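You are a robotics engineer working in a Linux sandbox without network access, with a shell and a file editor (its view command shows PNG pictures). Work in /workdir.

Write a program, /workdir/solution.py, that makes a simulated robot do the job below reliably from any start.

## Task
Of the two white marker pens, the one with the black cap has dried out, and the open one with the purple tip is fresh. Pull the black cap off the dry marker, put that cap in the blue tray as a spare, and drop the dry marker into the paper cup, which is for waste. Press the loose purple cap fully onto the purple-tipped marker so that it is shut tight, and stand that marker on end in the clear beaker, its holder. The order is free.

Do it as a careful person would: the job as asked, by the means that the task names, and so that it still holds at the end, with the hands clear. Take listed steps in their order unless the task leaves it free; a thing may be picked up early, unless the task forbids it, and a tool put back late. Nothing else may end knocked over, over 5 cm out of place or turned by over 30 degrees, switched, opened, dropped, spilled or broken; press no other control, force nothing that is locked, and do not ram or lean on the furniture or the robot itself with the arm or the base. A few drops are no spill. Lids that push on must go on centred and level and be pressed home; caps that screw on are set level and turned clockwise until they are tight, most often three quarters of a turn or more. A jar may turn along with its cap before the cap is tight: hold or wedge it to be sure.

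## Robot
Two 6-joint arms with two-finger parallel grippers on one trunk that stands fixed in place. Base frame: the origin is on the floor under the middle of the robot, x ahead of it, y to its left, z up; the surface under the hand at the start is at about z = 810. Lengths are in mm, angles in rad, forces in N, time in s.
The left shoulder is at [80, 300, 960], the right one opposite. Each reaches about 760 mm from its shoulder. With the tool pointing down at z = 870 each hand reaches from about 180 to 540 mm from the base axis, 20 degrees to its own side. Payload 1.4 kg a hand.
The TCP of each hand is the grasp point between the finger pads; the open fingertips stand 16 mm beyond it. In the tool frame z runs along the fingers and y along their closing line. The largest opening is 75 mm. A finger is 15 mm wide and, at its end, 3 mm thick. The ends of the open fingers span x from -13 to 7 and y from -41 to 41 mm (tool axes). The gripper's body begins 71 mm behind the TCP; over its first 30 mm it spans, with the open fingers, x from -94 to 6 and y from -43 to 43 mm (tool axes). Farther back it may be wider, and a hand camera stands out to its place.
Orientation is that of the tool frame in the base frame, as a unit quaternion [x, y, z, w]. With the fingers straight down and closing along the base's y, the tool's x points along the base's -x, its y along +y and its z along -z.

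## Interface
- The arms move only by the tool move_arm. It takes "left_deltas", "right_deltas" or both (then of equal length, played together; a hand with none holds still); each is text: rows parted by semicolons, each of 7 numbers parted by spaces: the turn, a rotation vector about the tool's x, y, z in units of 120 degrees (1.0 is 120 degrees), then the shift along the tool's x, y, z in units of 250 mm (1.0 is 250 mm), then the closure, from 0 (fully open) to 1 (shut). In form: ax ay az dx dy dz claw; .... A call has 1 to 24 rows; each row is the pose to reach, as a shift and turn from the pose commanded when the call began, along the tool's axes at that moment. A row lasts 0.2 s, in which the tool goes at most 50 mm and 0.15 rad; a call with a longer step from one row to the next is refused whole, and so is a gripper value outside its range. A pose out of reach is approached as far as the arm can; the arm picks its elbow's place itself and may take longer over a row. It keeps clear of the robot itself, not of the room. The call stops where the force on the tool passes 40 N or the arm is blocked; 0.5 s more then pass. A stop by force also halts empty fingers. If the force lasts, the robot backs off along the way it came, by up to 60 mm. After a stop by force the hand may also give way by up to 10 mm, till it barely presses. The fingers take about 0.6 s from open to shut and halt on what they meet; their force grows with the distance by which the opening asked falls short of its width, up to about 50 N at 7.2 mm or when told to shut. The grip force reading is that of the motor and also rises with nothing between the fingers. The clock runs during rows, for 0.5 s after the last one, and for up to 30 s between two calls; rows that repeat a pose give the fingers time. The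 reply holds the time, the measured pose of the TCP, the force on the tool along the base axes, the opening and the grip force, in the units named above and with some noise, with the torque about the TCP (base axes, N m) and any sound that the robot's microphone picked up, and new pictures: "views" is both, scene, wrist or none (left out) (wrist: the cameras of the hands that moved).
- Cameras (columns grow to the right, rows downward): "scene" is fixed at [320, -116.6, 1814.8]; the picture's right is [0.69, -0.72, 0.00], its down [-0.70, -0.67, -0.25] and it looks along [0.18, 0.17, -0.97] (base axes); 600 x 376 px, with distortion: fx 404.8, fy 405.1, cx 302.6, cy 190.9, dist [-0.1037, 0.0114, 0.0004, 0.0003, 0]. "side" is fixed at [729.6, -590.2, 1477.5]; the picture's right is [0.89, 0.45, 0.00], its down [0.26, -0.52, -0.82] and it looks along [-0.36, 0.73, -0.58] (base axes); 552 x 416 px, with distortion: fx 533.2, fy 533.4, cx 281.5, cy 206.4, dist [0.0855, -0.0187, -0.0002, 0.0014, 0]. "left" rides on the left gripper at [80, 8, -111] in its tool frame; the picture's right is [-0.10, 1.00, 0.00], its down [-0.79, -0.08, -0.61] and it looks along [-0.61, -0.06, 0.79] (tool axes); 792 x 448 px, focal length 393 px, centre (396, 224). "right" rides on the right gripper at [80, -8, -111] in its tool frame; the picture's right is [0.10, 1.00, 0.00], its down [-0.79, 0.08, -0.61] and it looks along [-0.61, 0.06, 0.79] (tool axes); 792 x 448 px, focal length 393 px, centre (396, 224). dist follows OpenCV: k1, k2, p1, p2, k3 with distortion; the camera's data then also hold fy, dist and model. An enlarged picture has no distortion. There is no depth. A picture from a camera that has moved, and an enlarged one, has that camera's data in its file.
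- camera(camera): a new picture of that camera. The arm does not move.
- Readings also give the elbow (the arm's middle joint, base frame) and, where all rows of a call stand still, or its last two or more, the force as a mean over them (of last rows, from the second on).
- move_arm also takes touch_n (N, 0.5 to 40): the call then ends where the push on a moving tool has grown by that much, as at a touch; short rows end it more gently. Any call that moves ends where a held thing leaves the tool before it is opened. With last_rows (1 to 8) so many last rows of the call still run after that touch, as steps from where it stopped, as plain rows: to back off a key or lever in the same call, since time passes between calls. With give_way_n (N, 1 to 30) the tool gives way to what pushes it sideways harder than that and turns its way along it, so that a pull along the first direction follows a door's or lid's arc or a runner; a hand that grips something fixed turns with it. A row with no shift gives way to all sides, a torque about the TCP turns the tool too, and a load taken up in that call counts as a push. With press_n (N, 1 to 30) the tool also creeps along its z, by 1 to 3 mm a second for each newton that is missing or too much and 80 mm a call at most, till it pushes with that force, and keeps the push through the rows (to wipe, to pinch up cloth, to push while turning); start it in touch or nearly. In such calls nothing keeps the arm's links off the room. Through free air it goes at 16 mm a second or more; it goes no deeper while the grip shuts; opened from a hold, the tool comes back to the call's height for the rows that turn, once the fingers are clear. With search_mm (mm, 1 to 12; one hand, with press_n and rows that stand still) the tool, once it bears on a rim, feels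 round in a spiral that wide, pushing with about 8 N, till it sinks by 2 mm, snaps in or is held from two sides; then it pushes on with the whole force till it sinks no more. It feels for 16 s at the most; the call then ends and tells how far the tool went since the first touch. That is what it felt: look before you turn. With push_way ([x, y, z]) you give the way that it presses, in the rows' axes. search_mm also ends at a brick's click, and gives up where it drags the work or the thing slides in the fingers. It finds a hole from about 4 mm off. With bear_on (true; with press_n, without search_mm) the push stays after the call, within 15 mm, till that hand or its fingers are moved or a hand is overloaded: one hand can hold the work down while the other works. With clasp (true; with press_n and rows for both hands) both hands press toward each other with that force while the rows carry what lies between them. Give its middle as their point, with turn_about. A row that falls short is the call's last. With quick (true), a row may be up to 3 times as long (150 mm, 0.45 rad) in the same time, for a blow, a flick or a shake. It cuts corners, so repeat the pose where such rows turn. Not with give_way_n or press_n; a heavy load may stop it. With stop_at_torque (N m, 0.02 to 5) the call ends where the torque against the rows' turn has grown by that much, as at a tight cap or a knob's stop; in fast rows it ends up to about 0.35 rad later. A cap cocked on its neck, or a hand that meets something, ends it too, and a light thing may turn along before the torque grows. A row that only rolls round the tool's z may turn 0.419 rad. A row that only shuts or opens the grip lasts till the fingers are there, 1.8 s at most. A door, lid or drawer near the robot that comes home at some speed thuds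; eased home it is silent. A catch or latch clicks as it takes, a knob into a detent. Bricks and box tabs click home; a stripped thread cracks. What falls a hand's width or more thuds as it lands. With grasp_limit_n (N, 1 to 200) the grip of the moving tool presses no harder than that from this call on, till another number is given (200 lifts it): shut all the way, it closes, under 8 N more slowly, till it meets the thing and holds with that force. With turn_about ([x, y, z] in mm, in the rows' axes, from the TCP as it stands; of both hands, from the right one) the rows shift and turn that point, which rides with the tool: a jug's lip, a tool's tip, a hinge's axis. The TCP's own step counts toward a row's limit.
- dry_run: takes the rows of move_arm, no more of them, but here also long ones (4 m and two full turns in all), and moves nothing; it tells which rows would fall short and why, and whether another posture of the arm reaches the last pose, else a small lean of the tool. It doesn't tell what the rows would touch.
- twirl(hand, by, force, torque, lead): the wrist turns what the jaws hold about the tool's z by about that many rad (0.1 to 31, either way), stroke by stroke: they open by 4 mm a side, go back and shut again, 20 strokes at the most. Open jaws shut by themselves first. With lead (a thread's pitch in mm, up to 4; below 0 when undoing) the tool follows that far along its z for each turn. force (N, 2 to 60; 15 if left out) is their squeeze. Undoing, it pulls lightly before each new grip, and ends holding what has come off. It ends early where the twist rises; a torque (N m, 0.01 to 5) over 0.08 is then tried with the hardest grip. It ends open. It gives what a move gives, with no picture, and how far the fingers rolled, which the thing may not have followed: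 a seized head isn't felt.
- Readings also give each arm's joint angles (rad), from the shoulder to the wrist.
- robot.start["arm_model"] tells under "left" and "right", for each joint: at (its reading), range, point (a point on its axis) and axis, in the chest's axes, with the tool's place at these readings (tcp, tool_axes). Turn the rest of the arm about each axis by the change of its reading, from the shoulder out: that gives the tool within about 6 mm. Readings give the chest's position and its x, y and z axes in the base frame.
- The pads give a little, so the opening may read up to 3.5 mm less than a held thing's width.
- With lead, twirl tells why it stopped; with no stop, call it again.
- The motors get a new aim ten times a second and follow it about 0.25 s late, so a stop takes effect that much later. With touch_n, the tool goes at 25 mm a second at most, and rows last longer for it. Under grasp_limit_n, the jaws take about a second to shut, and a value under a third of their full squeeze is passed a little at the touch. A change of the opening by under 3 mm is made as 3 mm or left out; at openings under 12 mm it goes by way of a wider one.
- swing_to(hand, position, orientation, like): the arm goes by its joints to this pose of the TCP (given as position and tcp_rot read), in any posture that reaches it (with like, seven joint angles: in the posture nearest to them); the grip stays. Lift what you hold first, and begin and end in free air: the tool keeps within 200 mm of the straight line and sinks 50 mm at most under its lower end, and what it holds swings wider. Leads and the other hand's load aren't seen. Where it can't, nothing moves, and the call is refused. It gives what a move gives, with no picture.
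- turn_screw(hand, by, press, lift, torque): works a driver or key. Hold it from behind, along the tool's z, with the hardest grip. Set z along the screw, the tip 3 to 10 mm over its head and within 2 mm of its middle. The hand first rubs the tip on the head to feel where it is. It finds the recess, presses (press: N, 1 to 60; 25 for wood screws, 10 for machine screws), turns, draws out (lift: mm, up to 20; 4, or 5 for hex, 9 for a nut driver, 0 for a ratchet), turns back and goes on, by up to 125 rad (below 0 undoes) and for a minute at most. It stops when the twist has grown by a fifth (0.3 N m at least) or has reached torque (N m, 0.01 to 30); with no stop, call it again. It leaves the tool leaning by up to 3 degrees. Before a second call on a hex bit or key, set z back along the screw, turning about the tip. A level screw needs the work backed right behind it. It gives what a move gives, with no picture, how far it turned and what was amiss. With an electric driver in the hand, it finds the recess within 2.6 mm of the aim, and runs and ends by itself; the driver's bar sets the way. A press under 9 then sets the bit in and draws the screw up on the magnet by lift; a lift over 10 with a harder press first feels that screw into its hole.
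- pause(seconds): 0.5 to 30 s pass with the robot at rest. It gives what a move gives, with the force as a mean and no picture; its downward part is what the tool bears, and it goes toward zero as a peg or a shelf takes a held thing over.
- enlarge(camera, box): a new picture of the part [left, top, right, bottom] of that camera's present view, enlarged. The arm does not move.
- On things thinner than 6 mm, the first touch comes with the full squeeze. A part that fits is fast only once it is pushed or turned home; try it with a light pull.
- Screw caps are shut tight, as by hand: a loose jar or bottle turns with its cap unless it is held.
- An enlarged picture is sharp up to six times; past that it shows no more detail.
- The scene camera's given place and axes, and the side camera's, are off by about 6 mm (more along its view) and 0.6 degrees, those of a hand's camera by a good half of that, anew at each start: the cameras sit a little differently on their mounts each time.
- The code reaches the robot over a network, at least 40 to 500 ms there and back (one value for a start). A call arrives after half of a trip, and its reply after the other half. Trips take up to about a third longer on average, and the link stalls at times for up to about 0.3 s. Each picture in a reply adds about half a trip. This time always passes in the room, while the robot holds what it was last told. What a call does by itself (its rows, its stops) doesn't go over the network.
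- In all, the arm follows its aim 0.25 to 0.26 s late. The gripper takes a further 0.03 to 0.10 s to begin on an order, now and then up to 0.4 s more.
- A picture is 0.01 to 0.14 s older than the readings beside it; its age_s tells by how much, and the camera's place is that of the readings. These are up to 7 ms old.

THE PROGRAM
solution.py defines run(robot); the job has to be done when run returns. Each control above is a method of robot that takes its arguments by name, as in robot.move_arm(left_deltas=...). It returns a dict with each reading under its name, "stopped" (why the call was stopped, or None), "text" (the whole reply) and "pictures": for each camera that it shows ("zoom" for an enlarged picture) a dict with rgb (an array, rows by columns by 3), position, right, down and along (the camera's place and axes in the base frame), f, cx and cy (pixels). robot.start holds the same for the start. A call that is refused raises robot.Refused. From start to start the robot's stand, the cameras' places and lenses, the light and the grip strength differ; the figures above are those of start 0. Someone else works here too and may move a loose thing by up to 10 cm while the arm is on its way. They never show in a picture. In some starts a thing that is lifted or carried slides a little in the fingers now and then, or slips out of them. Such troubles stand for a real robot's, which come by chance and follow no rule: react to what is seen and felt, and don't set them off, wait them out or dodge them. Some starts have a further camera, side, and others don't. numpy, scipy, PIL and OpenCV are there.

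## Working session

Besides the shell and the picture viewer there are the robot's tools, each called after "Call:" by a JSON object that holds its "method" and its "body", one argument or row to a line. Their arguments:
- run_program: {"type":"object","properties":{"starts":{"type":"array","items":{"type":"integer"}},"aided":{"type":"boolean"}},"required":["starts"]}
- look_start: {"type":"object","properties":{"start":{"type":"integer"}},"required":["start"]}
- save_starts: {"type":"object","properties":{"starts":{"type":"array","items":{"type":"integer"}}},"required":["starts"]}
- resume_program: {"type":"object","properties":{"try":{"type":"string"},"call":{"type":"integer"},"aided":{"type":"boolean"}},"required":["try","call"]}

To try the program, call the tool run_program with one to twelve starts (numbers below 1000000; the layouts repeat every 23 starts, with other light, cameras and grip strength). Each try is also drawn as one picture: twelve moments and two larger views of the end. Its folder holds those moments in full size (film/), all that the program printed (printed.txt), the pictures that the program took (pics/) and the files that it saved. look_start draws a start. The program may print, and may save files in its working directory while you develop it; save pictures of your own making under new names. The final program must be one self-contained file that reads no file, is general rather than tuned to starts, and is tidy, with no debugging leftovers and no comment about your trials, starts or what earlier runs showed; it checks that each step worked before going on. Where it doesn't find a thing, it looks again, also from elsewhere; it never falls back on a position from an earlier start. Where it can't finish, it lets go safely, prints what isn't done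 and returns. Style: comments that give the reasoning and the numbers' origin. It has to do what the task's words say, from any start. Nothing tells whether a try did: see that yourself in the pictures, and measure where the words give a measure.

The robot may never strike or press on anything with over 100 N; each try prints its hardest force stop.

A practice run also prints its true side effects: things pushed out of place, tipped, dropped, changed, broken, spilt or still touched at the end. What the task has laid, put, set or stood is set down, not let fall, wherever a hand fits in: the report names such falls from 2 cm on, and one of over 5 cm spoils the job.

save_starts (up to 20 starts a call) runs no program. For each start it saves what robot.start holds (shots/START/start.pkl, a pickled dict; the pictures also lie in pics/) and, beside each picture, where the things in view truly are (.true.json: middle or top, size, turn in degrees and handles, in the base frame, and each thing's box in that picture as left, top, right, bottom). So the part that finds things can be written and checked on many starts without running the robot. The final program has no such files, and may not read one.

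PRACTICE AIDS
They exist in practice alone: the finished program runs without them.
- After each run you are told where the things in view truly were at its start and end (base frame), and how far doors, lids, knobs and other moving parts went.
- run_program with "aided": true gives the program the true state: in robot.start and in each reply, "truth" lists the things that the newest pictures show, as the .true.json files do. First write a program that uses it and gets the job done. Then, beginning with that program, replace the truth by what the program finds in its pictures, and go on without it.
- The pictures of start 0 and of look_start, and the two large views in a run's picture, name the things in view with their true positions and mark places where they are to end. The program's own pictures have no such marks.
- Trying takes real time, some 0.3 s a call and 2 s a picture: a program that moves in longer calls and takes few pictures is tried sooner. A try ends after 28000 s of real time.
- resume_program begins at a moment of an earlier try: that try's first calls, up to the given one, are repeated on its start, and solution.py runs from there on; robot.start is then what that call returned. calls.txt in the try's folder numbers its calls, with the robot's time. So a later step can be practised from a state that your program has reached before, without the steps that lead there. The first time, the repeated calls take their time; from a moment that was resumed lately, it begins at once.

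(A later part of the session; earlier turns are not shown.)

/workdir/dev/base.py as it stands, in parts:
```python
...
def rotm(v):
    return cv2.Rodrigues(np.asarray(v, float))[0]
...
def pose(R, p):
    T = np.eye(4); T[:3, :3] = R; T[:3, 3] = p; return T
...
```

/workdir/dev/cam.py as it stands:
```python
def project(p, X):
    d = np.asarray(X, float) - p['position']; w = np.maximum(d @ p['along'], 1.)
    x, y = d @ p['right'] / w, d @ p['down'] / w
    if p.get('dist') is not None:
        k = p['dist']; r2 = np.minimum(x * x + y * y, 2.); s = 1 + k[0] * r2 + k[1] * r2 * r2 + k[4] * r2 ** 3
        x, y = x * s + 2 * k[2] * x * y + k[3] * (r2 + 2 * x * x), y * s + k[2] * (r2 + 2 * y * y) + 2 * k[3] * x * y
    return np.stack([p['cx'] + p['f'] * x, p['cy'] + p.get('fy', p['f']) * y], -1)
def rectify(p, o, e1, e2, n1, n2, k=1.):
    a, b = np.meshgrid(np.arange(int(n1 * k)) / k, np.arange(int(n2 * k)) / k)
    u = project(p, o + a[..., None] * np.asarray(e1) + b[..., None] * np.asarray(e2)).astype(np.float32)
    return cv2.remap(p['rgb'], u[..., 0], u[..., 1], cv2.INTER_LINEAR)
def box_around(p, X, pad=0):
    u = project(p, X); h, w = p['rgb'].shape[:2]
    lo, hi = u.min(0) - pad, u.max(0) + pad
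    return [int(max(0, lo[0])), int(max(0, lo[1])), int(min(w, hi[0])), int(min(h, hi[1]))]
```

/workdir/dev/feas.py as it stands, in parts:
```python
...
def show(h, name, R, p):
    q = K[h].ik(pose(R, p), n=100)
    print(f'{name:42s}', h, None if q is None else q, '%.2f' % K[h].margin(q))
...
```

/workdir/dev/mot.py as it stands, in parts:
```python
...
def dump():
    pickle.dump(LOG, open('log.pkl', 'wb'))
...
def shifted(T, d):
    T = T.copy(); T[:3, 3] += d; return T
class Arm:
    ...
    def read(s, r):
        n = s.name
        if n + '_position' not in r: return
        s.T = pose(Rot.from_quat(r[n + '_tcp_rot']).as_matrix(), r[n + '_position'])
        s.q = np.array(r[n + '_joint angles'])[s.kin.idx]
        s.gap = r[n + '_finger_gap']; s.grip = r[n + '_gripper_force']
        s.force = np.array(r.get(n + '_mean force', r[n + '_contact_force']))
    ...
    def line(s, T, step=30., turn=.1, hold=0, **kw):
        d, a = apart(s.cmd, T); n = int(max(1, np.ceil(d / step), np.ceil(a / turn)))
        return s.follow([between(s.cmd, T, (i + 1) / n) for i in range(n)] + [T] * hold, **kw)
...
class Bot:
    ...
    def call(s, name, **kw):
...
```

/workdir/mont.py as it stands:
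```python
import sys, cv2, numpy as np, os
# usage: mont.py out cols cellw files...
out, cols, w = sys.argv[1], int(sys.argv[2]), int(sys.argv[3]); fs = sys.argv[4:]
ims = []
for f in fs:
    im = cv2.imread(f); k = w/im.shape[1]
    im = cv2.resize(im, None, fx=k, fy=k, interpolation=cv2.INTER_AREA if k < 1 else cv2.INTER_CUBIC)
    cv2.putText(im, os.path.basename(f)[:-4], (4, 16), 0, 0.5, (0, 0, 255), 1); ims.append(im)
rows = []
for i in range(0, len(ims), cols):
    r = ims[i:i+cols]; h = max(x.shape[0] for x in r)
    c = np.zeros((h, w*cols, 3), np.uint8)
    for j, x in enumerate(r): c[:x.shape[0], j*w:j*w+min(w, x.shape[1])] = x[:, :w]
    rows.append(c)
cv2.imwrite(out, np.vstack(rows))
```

View /workdir/v/m.png

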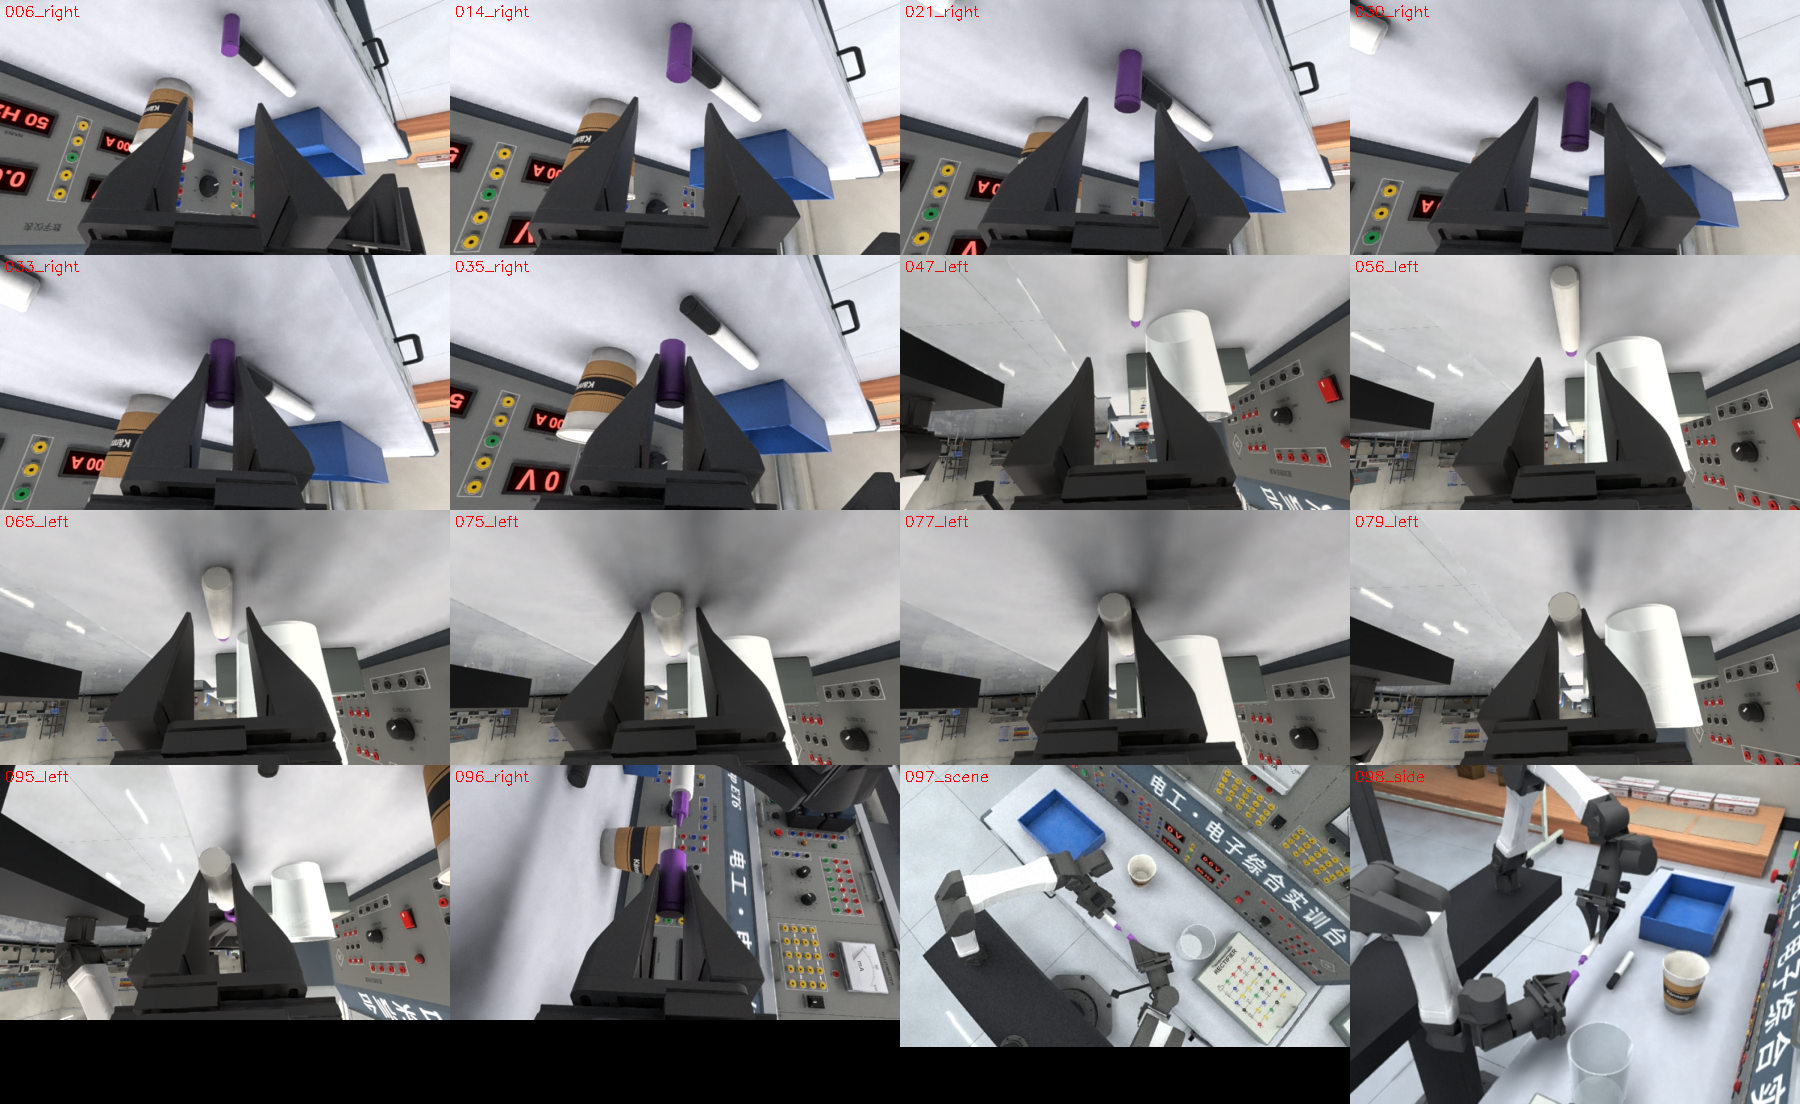

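```bash
cd /workdir; cat > dev/exp5.py <<'EOF'
def run(robot):
    b = Bot(robot); L, R = b.arms['left'], b.arms['right']; d = np.radians
    b.call('pause', seconds=.5); L.cmd = L.T.copy(); R.cmd = R.T.copy(); L.claw = R.claw = 1.
    sc = b.call('camera', camera='scene')['pictures']['scene']
    X = np.array([[432, y, 920] for y in (-50, 70)])
    b.call('enlarge', camera='scene', box=box_around(sc, X, 12))
    b.call('enlarge', camera='right', box=[260, 0, 530, 290])
    b.call('enlarge', camera='right', box=[330, 20, 470, 170])
    R.line(shifted(R.cmd, [0, -30, 0]))
    R.line(pose(rotm([0, 0, -1.0]) @ R.cmd[:3, :3], R.cmd[:3, 3]))
    R.line(pose(rotm([0, -1.0, 0]) @ R.cmd[:3, :3], R.cmd[:3, 3]+[0,0,50]))
    X = np.array([R.T[:3, 3] + R.T[:3, :3] @ [8, 0, 33]])
    b.call('enlarge', camera='scene', box=box_around(sc, X, 25))
    dump()
EOF
cat dev/base.py dev/mot.py dev/cam.py dev/exp5.py > solution.py; tail -3 runs/007_start0/calls.txt
```

```text
80 92.2 s camera
81 92.4 s camera
82 92.6 s camera
```

Call:
{"method": "resume_program", "body": {
  "try": "runs/007_start0",
  "call": 78,
  "aided": true
}}

```text
start 0: the program ran to its end; ended at 97 s after 9 calls; force stops 0; side effects: board marker is still touched; board marker/cap is still touched; picture: runs/008_start0/film.png
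truly, at the start (base frame, mm): marker middle [470.0, 161.0, 819.0], turned 0.0 degrees; paper cup middle [620.0, 110.0, 866.0], turned 0.0 degrees; marker middle [500.0, -89.0, 819.0], turned 0.0 degrees; beaker middle [560.0, -170.0, 875.0], turned 0.0 degrees; parts tray middle [550.0, 430.0, 845.0], turned 90.0 degrees; experiment module middle [590.0, -390.0, 860.0], turned 0.0 degrees; marker cap middle [470.0, 108.0, 819.0], turned 0.0 degrees; marker cap middle [460.0, 70.0, 831.0], turned 0.0 degrees; first desk left drawer middle [542.0, 370.0, 691.0], slid to 0.0 (shut 0.0, open 320.0); first desk right drawer middle [542.0, -230.0, 691.0], slid to 0.0 (shut 0.0, open 320.0); first power console voltage knob middle [751.0, 330.0, 925.0], turned to -0.0 degrees (shut 0.0, open 228.0); first power console direct voltage knob middle [751.0, -280.0, 930.0], turned to 0.0 degrees (shut 0.0, open 240.0); first power console direct current switch middle [755.0, -180.0, 910.0], turned to -7.0 degrees (shut -7.0, open 7.0); first power console start button middle [755.0, 522.0, 890.0], slid to -0.0 (shut 0.0, open 3.0)
truly, at the end (base frame, mm): marker middle [470.0, 161.0, 819.0], turned 0.0 degrees; paper cup middle [620.0, 110.0, 866.0], turned 0.0 degrees; marker middle [428.0, 71.0, 921.0], turned 3.0 degrees; beaker middle [560.0, -170.0, 875.0], turned 0.0 degrees; marker cap middle [437.0, -57.0, 919.0], turned -2.0 degrees; marker cap middle [470.0, 108.0, 819.0], turned 0.0 degrees; first desk right drawer middle [542.0, -230.0, 691.0], slid to 0.0 (shut 0.0, open 320.0); first power console direct current switch middle [755.0, -180.0, 910.0], turned to -7.0 degrees (shut -7.0, open 7.0); parts tray middle [550.0, 430.0, 845.0], turned 90.0 degrees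; first desk left drawer middle [542.0, 370.0, 691.0], slid to 0.0 (shut 0.0, open 320.0); experiment module middle [590.0, -390.0, 860.0], turned 0.0 degrees; first power console direct voltage knob middle [751.0, -280.0, 930.0], turned to 0.0 degrees (shut 0.0, open 240.0); first power console voltage knob middle [751.0, 330.0, 925.0], turned to -0.0 degrees (shut 0.0, open 228.0)
truly, parts that move: first desk left drawer slides from 0 (shut) to 320 (open) mm: 0 at the start, 0 to 0 on the way, 0 at the end; first desk right drawer slides from 0 (shut) to 320 (open) mm: 0 at the start, 0 to 0 on the way, 0 at the end; first power console voltage knob turns from 0 (shut) to 228 (open) degrees: -0 at the start, -0 to -0 on the way, -0 at the end; first power console direct voltage knob turns from 0 (shut) to 240 (open) degrees: 0 at the start, 0 to 0 on the way, 0 at the end; first power console direct current switch turns from -7 (shut) to 7 (open) degrees: -7 at the start, -7 to -7 on the way, -7 at the end; first power console start button slides from 0 (shut) to 3 (open) mm: -0 at the start, -0 to -0 on the way, -0 at the end; first milliammeter input switch turns from -7 (shut) to 7 (open) degrees: -7 at the start, -7 to -7 on the way, -7 at the end
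  ! right None ['right hand out of reach, approached as far as the arm can: row 1 (row 1: joint 4 at its end (1 is at the shoulder); short by 2.0 mm and 0.105 rad)']
  ! right None ['right hand out of reach, approached as far as the arm can: row 1 (row 1: joint 4 at its end (1 is at the shoulder); short by 2.0 mm and 0.052 rad)']
```

```bash
cd /workdir; P=runs/008_start0/pics; python3 mont.py v/m.png 2 790 $(ls $P/*zoom.png); python3 -c "
import pickle
for l in pickle.load(open('runs/008_start0/log.pkl','rb'))[:1]: print(l['q'])"
```

```text
{'left': array([ 0.321,  0.398,  1.574,  0.927,  0.941, -1.173]), 'right': array([ 0.291,  0.684,  2.419, -1.522,  0.808,  1.566])}
```

View /workdir/v/m.png

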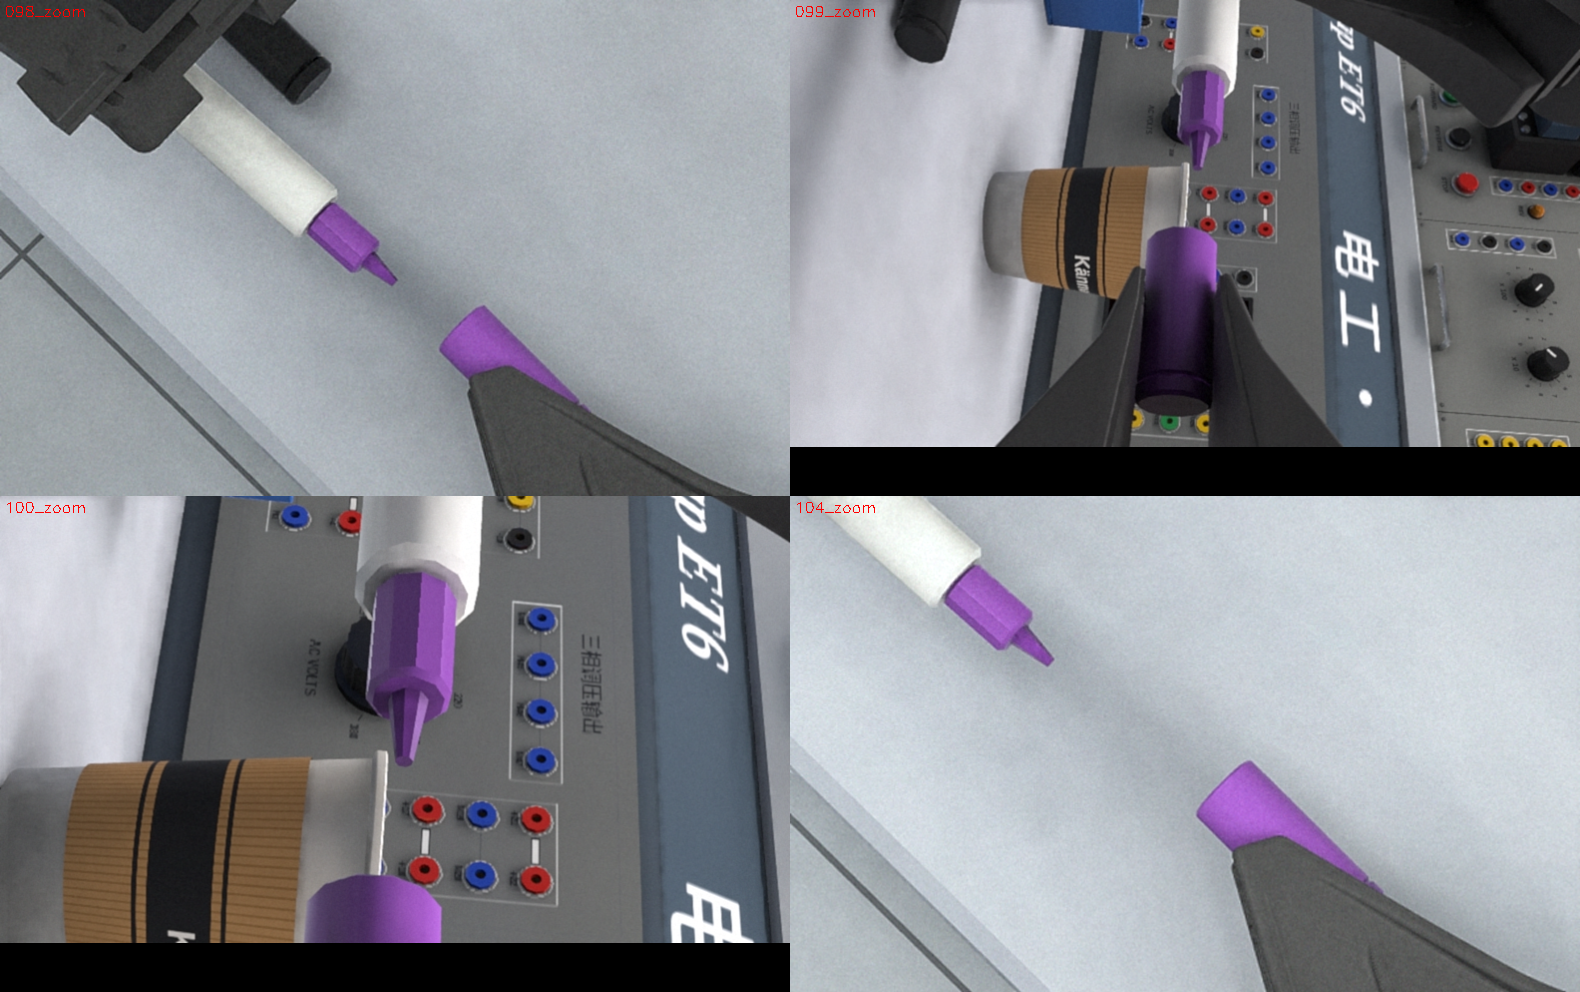

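```bash
cd /workdir; mkdir -p src; cat > src/a_head.py <<'EOF'
"""Uncap and bin the dry marker, keep its cap, cap the fresh marker and stand it in the beaker.

Lengths are in mm, angles in rad, forces in N; places are in the base frame unless noted.
"""
import itertools
import math
from collections import namedtuple

import cv2
import numpy as np
from scipy import ndimage
from scipy.spatial import cKDTree
from scipy.spatial.transform import Rotation

DESK = 810.0                      # height of the desk top, from the robot's description
UP = np.array([0.0, 0.0, 1.0])
deg = math.radians

# Sizes of the things, measured in enlarged pictures.
RADIUS = 9.0                      # barrel and cap
BARREL = 90.5                     # white part, from the butt to the shoulder
NECK, NECK_RADIUS = 16.5, 6.5     # coloured part that the cap slides over
NIB = 27.5                        # shoulder to the point of the felt tip
CAP = 43.0
CUP_RADIUS, CUP_HEIGHT = 44.0, 112.0
BEAKER_RADIUS, BEAKER_HEIGHT = 50.0, 130.0
TRAY_HEIGHT = 70.0


class Setback(Exception):
    """A step did not work out; the caller tidies up, looks again and goes on from what it sees."""


# ---------------------------------------------------------------- geometry

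def unit(v):
    v = np.asarray(v, float)
    return v / max(np.linalg.norm(v), 1e-9)


def flat(v):
    return unit([v[0], v[1], 0.0])


def heading(angle):
    return np.array([math.cos(angle), math.sin(angle), 0.0])


def angle_between(u, v):
    return math.acos(np.clip(unit(u) @ unit(v), -1, 1))


def rot(vector):
    return cv2.Rodrigues(np.asarray(vector, float))[0]


def rotvec(R):
    return Rotation.from_matrix(R).as_rotvec()


def frame(z, x):
    """Rotation whose third axis is z and whose first axis is as near to x as can be."""
    z = unit(z)
    x = unit(np.asarray(x, float) - np.dot(x, z) * z)
    return np.column_stack([x, np.cross(z, x), z])


def pose(R, p):
    T = np.eye(4)
    T[:3, :3], T[:3, 3] = R, p
    return T


def inverse(T):
    return pose(T[:3, :3].T, -T[:3, :3].T @ T[:3, 3])


def apply(T, points):
    return np.asarray(points, float) @ T[:3, :3].T + T[:3, 3]


def shifted(T, shift):
    return pose(T[:3, :3], T[:3, 3] + shift)


def apart(A, B):
    """Distance and angle between two poses."""
    return np.linalg.norm(A[:3, 3] - B[:3, 3]), np.linalg.norm(rotvec(A[:3, :3].T @ B[:3, :3]))


def between(A, B, t):
    turn = rotvec(A[:3, :3].T @ B[:3, :3])
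    return pose(A[:3, :3] @ rot(turn * t), A[:3, 3] + (B[:3, 3] - A[:3, 3]) * t)


def leaning(camera_side, lean):
    """Hand orientation: fingers down and tilted by lean away from the side that the camera is on."""
    h, c, s = flat(camera_side), math.cos(lean), math.sin(lean)
    return frame(-UP * c - h * s, h * c - UP * s)


class Rod(namedtuple('Rod', 'point axis')):
    """Pose of a marker (point: its shoulder, axis: towards the tip) or of a cap (point: its
    mouth, axis: towards the shut end). A cap that is home has the same Rod as its marker."""

    def at(self, s):
        return self.point + np.multiply.outer(s, self.axis)

    def moved(self, T):
        return Rod(apply(T, self.point), T[:3, :3] @ self.axis)

    def shifted(self, shift):
        return Rod(self.point + shift, self.axis)

    def reversed(self, s):
        """The same line from its other end, which lies s along the axis."""
        return Rod(self.at(s), -self.axis)


def hand_for(held, goal, closing):
    """Hand pose that brings a held Rod (tool frame) to goal, the fingers closing along closing."""
    R = frame(goal.axis, closing) @ frame(held.axis, [0, 1, 0]).T
    return pose(R, goal.point - R @ held.point)


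EOF
cat > src/b_vision.py <<'EOF'
# ---------------------------------------------------------------- pictures

def project(pic, points):
    d = np.asarray(points, float) - pic['position']
    depth = np.maximum(d @ pic['along'], 1.0)
    x, y = d @ pic['right'] / depth, d @ pic['down'] / depth
    if pic.get('dist') is not None:
        k1, k2, p1, p2, k3 = pic['dist']
        r2 = np.minimum(x * x + y * y, 2.0)       # the lens model folds back far outside the picture
        k = 1 + r2 * (k1 + r2 * (k2 + r2 * k3))
        x, y = (x * k + 2 * p1 * x * y + p2 * (r2 + 2 * x * x),
                y * k + p1 * (r2 + 2 * y * y) + 2 * p2 * x * y)
    return np.stack([pic['cx'] + pic['f'] * x, pic['cy'] + pic.get('fy', pic['f']) * y], -1)


def in_picture(pic, points, border=2):
    u = project(pic, points)
    h, w = pic['rgb'].shape[:2]
    return (u[..., 0] > border) & (u[..., 0] < w - 1 - border) & (u[..., 1] > border) & (u[..., 1] < h - 1 - border)


def sample(image, u):
    """Values of an image at an array of pixel places, interpolated."""
    u = np.asarray(u, np.float32)
    if u.ndim == 2:
        return sample(image, u[None])[0]
    return cv2.remap(image, u[..., 0], u[..., 1], cv2.INTER_LINEAR, borderMode=cv2.BORDER_REPLICATE)


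def colour_maps(rgb):
    """How white, black and purple each pixel is, whatever the light.

    White and black are log brightness, so that a step in them is a contrast; purple is the share
    by which green falls short of red and blue (about 0.5 on the cap, 0 on grey, below 0 on the tray).
    """
    r, g, b = np.moveaxis(rgb.astype(np.float32), -1, 0)
    grey = (r + g + b) / 3
    return {'white': np.log(grey + 30), 'black': -np.log(grey + 30),
            'purple': np.clip((np.minimum(r, b) - g) / (grey + 12), 0, 0.4)}


class View:
    """A picture redrawn as if the camera looked straight at one place, at a fixed scale there."""

    def __init__(self, pic, centre, size, scale=4.0):
        self.pic, self.scale = pic, scale
        self.eye = np.asarray(pic['position'], float)
        distance = np.linalg.norm(centre - self.eye)
        right, down, along = frame(centre - self.eye, pic['right']).T
        half = size * scale / 2
        self.cam = dict(position=self.eye, right=right, down=down, along=along, f=scale * distance, cx=half, cy=half)
        steps = (np.arange(int(2 * half)) - half) / scale
        grid = centre + steps[None, :, None] * right + steps[:, None, None] * down
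        surplus = pic['f'] / distance / scale
        rgb = pic['rgb'].astype(np.float32)
        if surplus > 1.3:                         # average rather than skip pixels
            rgb = cv2.GaussianBlur(rgb, (0, 0), 0.4 * surplus)
        self.rgb = sample(rgb, project(pic, grid))
        self.maps = colour_maps(cv2.GaussianBlur(self.rgb, (0, 0), 1.0))

    def pixels(self, points):
        return project(self.cam, points)

    def shade(self, colour, points):
        return sample(self.maps[colour], self.pixels(points))


# ---------------------------------------------------------------- fitting markers and caps

# A shape is a list of cylinders along the axis. Of the two ends, those named stand free.
Part = namedtuple('Part', 'colour start stop radius ends')
EDGE = {'white': 0.10, 'black': 0.35, 'purple': 0.12}     # step in a colour map that makes a clear edge


def cap_shape(colour):
    return [Part(colour, 0.0, CAP, RADIUS, (-1, 1))]


def marker_shape(colour, capped):
    barrel = Part('white', -BARREL, 0.0, RADIUS, (-1,))
    if capped:
        return [barrel, Part(colour, 0.0, CAP, RADIUS, (1,))]
    return [barrel, Part(colour, 0.0, NECK - 1, NECK_RADIUS, (-1,)), Part(colour, NECK + 2, NIB, 1.8, (1,))]


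class Outline:
    """Points on a shape's outline as one camera sees it, and their outward directions."""

    def __init__(self, shape, rod, eye):
        rows = []
        for part in shape:
            count = int(np.clip((part.stop - part.start) / 2, 3, 18))
            for s in np.linspace(part.start + 1.5, part.stop - 1.5, count):
                rows += [(s, part.radius, side * np.pi / 2, 0, part.colour) for side in (-1, 1)]
            for end in part.ends:
                s = part.stop if end > 0 else part.start
                # If the end's face shows, its far rim bounds the thing, otherwise its near rim.
                middle = np.pi if end * rod.axis @ (eye - rod.at(s)) > 0 else 0.0
                spread = np.linspace(-0.9, 0.9, 7) if part.radius > 3 else [0.0]
                rows += [(s, part.radius, middle + turn, end, part.colour) for turn in spread]
        self.s, self.radius, self.turn, self.end, self.colour = (np.array(c) for c in zip(*rows))
        self.eye = eye

    def keep(self, mask):
        for name in ('s', 'radius', 'turn', 'end', 'colour'):
            setattr(self, name, getattr(self, name)[mask])

    def points(self, rod, swell=0.0, ds=0.0, dturn=0.0):
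        towards = self.eye - rod.point
        towards = towards - (towards @ rod.axis) * rod.axis
        distance = np.linalg.norm(towards)
        near = towards / distance
        radius = self.radius + swell
        grazing = np.sign(self.turn) * np.arccos(np.minimum(radius / distance, 0.9))
        turn = np.where(self.end == 0, grazing, self.turn) + dturn
        across = np.cos(turn)[:, None] * near + np.sin(turn)[:, None] * np.cross(rod.axis, near)
        return rod.at(self.s + ds + self.end * swell) + radius[:, None] * across

    def normals(self, view, rod):
        side = self.end == 0
        u = view.pixels(self.points(rod))
        along = view.pixels(self.points(rod, ds=side * 0.5, dturn=~side * 0.05)) - u
        n = np.stack([along[:, 1], -along[:, 0]], -1) / np.linalg.norm(along, axis=1)[:, None]
        inside = view.pixels(rod.at(self.s - self.end * 3.0))
        return n * np.sign(np.sum(n * (u - inside), 1))[:, None]

    def steps(self, view, u, n):
        """How much the part's colour falls off outwards at pixels u (outline point, any, 2); 1 is a clear edge."""
        out = np.zeros(u.shape[:2], np.float32)
        for colour in set(self.colour):
            k = self.colour == colour
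            half = 0.6 * view.scale * n[k][:, None]
            out[k] = (sample(view.maps[colour], u[k] - half) - sample(view.maps[colour], u[k] + half)) / EDGE[colour]
        return out


def hidden_by(points, eye, blockers, reach):
    """Which points have one of the blockers within reach of their line of sight."""
    rays = points - eye
    length = np.linalg.norm(rays, axis=1)
    others = blockers - eye
    along = (rays / length[:, None]) @ others.T
    aside2 = np.sum(others ** 2, 1) - along ** 2
    return ((aside2 < reach ** 2) & (along > 25) & (along < length[:, None] + reach)).any(1)


def slide_search(view, outline, rod, reach, turns):
    """Best match among shifts across the line of sight and the given small turns (rotation vectors)."""
    step = 0.7 if reach < 12 else 1.0
    grid = np.arange(-reach, reach + step / 2, step)
    shifts = np.array([(a, b) for a in grid for b in grid if a * a + b * b <= reach * reach])
    middle = rod.at(outline.s.mean())
    best = (-np.inf, rod)
    for turn in turns:
        R = rot(turn)
        tried = Rod(middle + R @ (rod.point - middle), R @ rod.axis)
        u = view.pixels(outline.points(tried))[:, None] + shifts * view.scale
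        steps = np.clip(outline.steps(view, u, outline.normals(view, tried)), -0.3, 1.5)
        weight = np.where(outline.end == 0, 1.0, 2.0) * np.where(outline.colour == 'white', 1.0, 1.5)
        score = weight @ steps / weight.sum() - 0.08 * np.sum(shifts ** 2, 1) / reach ** 2
        k = score.argmax()
        if score[k] > best[0]:
            shift = shifts[k, 0] * view.cam['right'] + shifts[k, 1] * view.cam['down']
            best = (score[k], tried.shifted(shift))
    return best[1]


Fit = namedtuple('Fit', 'rod quality seen')


def fit_rod(view, shape, guess, reach, turns=((0, 0, 0),), known=None, slack=3.0, tilt=0.08, blockers=None):
    """Fit a shape's outline to the edges in a view.

    One picture tells little about depth, so the guess is trusted to within slack along the
    direction known (the line of sight if none is given), and its axis to within tilt out of the
    plane across that direction. quality is the share of the outline that lies on clear edges,
    seen the share that was neither hidden by the blockers (points on the robot) nor out of view.
    """
    outline = Outline(shape, guess, view.eye)
    points = outline.points(guess)
    visible = in_picture(view.pic, points)
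    if blockers is not None:
        visible &= ~hidden_by(points, view.eye, blockers, 6.0)
    if visible.sum() < 8:
        return Fit(guess, 0.0, 0.0)
    outline.keep(visible)
    known = view.cam['along'] if known is None else known
    rod = slide_search(view, outline, guess, reach, turns)
    s_mid = outline.s.mean()
    sight = unit(rod.at(s_mid) - view.eye)
    if abs(sight @ known) > 0.2:                  # back onto the trusted plane, along the line of sight
        rod = rod.shifted(sight * ((guess.at(s_mid) - rod.at(s_mid)) @ known) / (sight @ known))
    start, swell = rod, 0.0

    def varied(x):
        e1, e2, _ = frame(rod.axis, UP if abs(rod.axis[2]) < 0.9 else [1, 0, 0]).T
        axis = unit(rod.axis + x[3] * e1 + x[4] * e2)
        return Rod(rod.at(s_mid) + x[:3] - s_mid * axis, axis), swell + x[5]

    for window in (3.0, 2.0, 1.5, 1.0, 1.0):
        u, n = view.pixels(outline.points(rod, swell)), outline.normals(view, rod)
        offsets = np.arange(-window * view.scale, window * view.scale + 0.1, 0.5)
        steps = outline.steps(view, u[:, None] + offsets[None, :, None] * n[:, None], n)
        steps = np.where((outline.colour == 'white')[:, None], np.maximum(steps, -0.5 * steps), steps)
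        peak = (steps * np.exp(-0.5 * (offsets / (window * view.scale)) ** 2)).argmax(1)
        strength = steps[np.arange(len(u)), peak]
        # The middle of the step's crest is steadier than its highest sample.
        crest = np.maximum(steps - 0.6 * strength[:, None], 0) * (np.abs(offsets - offsets[peak][:, None]) <= 0.8 * view.scale)
        edge = u + n * ((crest @ offsets) / (crest.sum(1) + 1e-6))[:, None]

        def misfit(x):
            r, sw = varied(x)
            miss = np.sum((view.pixels(outline.points(r, sw)) - edge) * n, 1) / view.scale
            moved = r.at(s_mid) - guess.at(s_mid)
            leaned = r.axis - guess.axis
            out_of_plane = leaned if abs(guess.axis @ known) > 0.9 else (leaned @ known) * known
            # Flat facets and blur change the apparent radius by some tenths of a mm: swell.
            priors = np.r_[moved @ known / slack, out_of_plane / tilt, sw / 0.15,
                           (r.at(s_mid) - start.at(s_mid)) / 15, (r.axis - start.axis) / 0.15]
            return miss, priors

        miss, priors = misfit(np.zeros(6))
        deltas = [misfit(1e-3 * e) for e in np.eye(6)]
        weight = np.clip(strength, 0, 1) / (1 + (miss / (0.35 * window)) ** 2) / 0.5
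        A = np.array([np.r_[(m - miss) * weight, p - priors] for m, p in deltas]).T / 1e-3
        rod, swell = varied(np.linalg.lstsq(A, -np.r_[miss * weight, priors], rcond=None)[0])
    good = (strength > 0.5) & (np.abs(miss) < 0.7)
    return Fit(rod, float(good.mean()), float(visible.mean()))


EOF
cat > dev/show.py <<'EOF'
import json, pickle, glob, os, sys
np.set_printoptions(precision=2, suppress=True, linewidth=170)
def load(path):
    p = json.load(open(path[:-4] + '.json'))
    p = {k: (np.array(v, float) if isinstance(v, list) else v) for k, v in p.items()}
    p['rgb'] = cv2.imread(path)[:, :, ::-1].copy(); return p
def drawn(view, shape, rods, text='', size=330):
    im = np.clip(view.rgb, 0, 255).astype(np.uint8).copy(); k = size / im.shape[0]
    im = cv2.resize(im, (size, size), interpolation=cv2.INTER_AREA)
    for rod, c in zip(rods, [(0, 255, 0), (255, 0, 0)]):
        for u in view.pixels(Outline(shape, rod, view.eye).points(rod)):
            cv2.circle(im, tuple((((u + .5) * k - .5) * 16).astype(int).tolist()), 10, c, -1, cv2.LINE_AA, 4)
    cv2.putText(im, text, (2, 12), 0, .42, (255, 60, 0), 1); return im
def sheet(ims, cols=5, out='v/m.png'):
    h = max(i.shape[0] for i in ims); w = max(i.shape[1] for i in ims)
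    m = np.zeros((h * ((len(ims) + cols - 1) // cols), w * cols, 3), np.uint8)
    for k, i in enumerate(ims): m[k // cols * h:k // cols * h + i.shape[0], k % cols * w:k % cols * w + i.shape[1]] = i
    cv2.imwrite(out, m[:, :, ::-1])
EOF
cat > dev/t_fit.py <<'EOF'
for f in ('src/a_head.py', 'src/b_vision.py', 'dev/show.py'): exec(open(f).read())
import time
A = np.array
dry = Rod(A([470, 129.5, 819.]), A([0, -1., 0])); fresh = Rod(A([500, -120.5, 819.]), A([0, -1., 0])); cap = Rod(A([460, 70, 810.]), UP)
yaws = [(0, 0, deg(t)) for t in (-8, -4, 0, 4, 8)]
ims = []
def t(path, shape, g, size, **kw):
    p = load('runs/' + path + '.png'); c = g.at((shape[0].start + shape[-1].stop) / 2)
    t0 = time.time(); v = View(p, c, size); f = fit_rod(v, shape, g, **kw)
    print(path, f.rod.point - g.point, f.rod.axis, '%.2f %.2f  %.2fs' % (f.quality, f.seen, time.time() - t0))
    ims.append(drawn(v, shape, [f.rod], path[-9:]))
sc = dict(reach=25, turns=yaws, known=UP, slack=.3, tilt=.005)
t('003_start0/pics/001_zoom', marker_shape('black', True), dry, 190, **sc)
t('003_start0/pics/002_zoom', marker_shape('purple', False), fresh, 190, **sc)
t('003_start0/pics/001_zoom', cap_shape('purple'), cap, 90, reach=25, known=UP, slack=.3, tilt=.005)
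w = dict(reach=22, known=UP, slack=4, tilt=.07)
for n in ('010', '011'): t(f'003_start0/pics/{n}_left', marker_shape('black', True), dry, 190, turns=yaws, **w)
for n in ('006', '014', '021', '030'): t(f'007_start0/pics/{n}_right', cap_shape('purple'), cap, 90, **w)
for n in ('047', '056', '065'): t(f'007_start0/pics/{n}_left', marker_shape('purple', False), fresh, 150, turns=yaws, **w)
m = Rod(A([430, 40, 920.]), A([0, -1., 0]))
front = [Part('white', -35, 0, RADIUS, ()), Part('purple', 0, NECK - 1, NECK_RADIUS, (-1,)), Part('purple', NECK + 2, NIB, 1.8, (1,))]
for n in ('098', '099', '100'): t(f'008_start0/pics/{n}_zoom', front, m, 80, reach=20, slack=1, tilt=.03)
sheet(ims)
EOF
python3 dev/t_fit.py
```

```text
003_start0/pics/001_zoom [-5.22 -7.41 -0.01] [-0. -1.  0.] 0.99 1.00  0.13s
003_start0/pics/002_zoom [-6.16 -7.58  0.01] [-0. -1.  0.] 0.89 1.00  0.09s
003_start0/pics/001_zoom [-5.54 -7.17 -0.01] [ 0. -0.  1.] 0.90 1.00  0.02s
003_start0/pics/010_left [ -6.3  -13.21   1.55] [-0.05 -1.    0.07] 1.00 1.00  0.08s
003_start0/pics/011_left [ -3.51 -11.93   1.02] [-0.02 -1.   -0.  ] 0.87 1.00  0.07s
007_start0/pics/006_right [ 4.85  8.49 -3.26] [ 0.01 -0.    1.  ] 0.94 1.00  0.02s
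007_start0/pics/014_right [3.27 4.99 0.5 ] [ 0.   -0.01  1.  ] 0.94 1.00  0.02s
007_start0/pics/021_right [2.86 4.79 1.2 ] [0.03 0.02 1.  ] 1.00 1.00  0.02s
007_start0/pics/030_right [ 8.24 10.44  1.81] [ 0.01 -0.    1.  ] 0.86 1.00  0.02s
007_start0/pics/047_left [ -6.51 -20.95   3.25] [-0.05 -1.   -0.02] 0.58 0.81  0.04s
007_start0/pics/056_left [ -7.32 -16.76   3.58] [-0.06 -1.    0.  ] 0.56 0.93  0.05s
007_start0/pics/065_left [ -7.53 -21.86   6.1 ] [-0.06 -1.    0.01] 0.47 1.00  0.05s
008_start0/pics/098_zoom [-5.08 -7.49 -2.05] [ 0.03 -1.    0.01] 0.97 1.00  0.02s
008_start0/pics/099_zoom [-1.59  1.35  1.04] [ 0.01 -1.    0.  ] 0.75 1.00  0.02s
008_start0/pics/100_zoom [-1.67  1.32  1.  ] [ 0.02 -1.    0.  ] 0.87 0.86  0.02s
```

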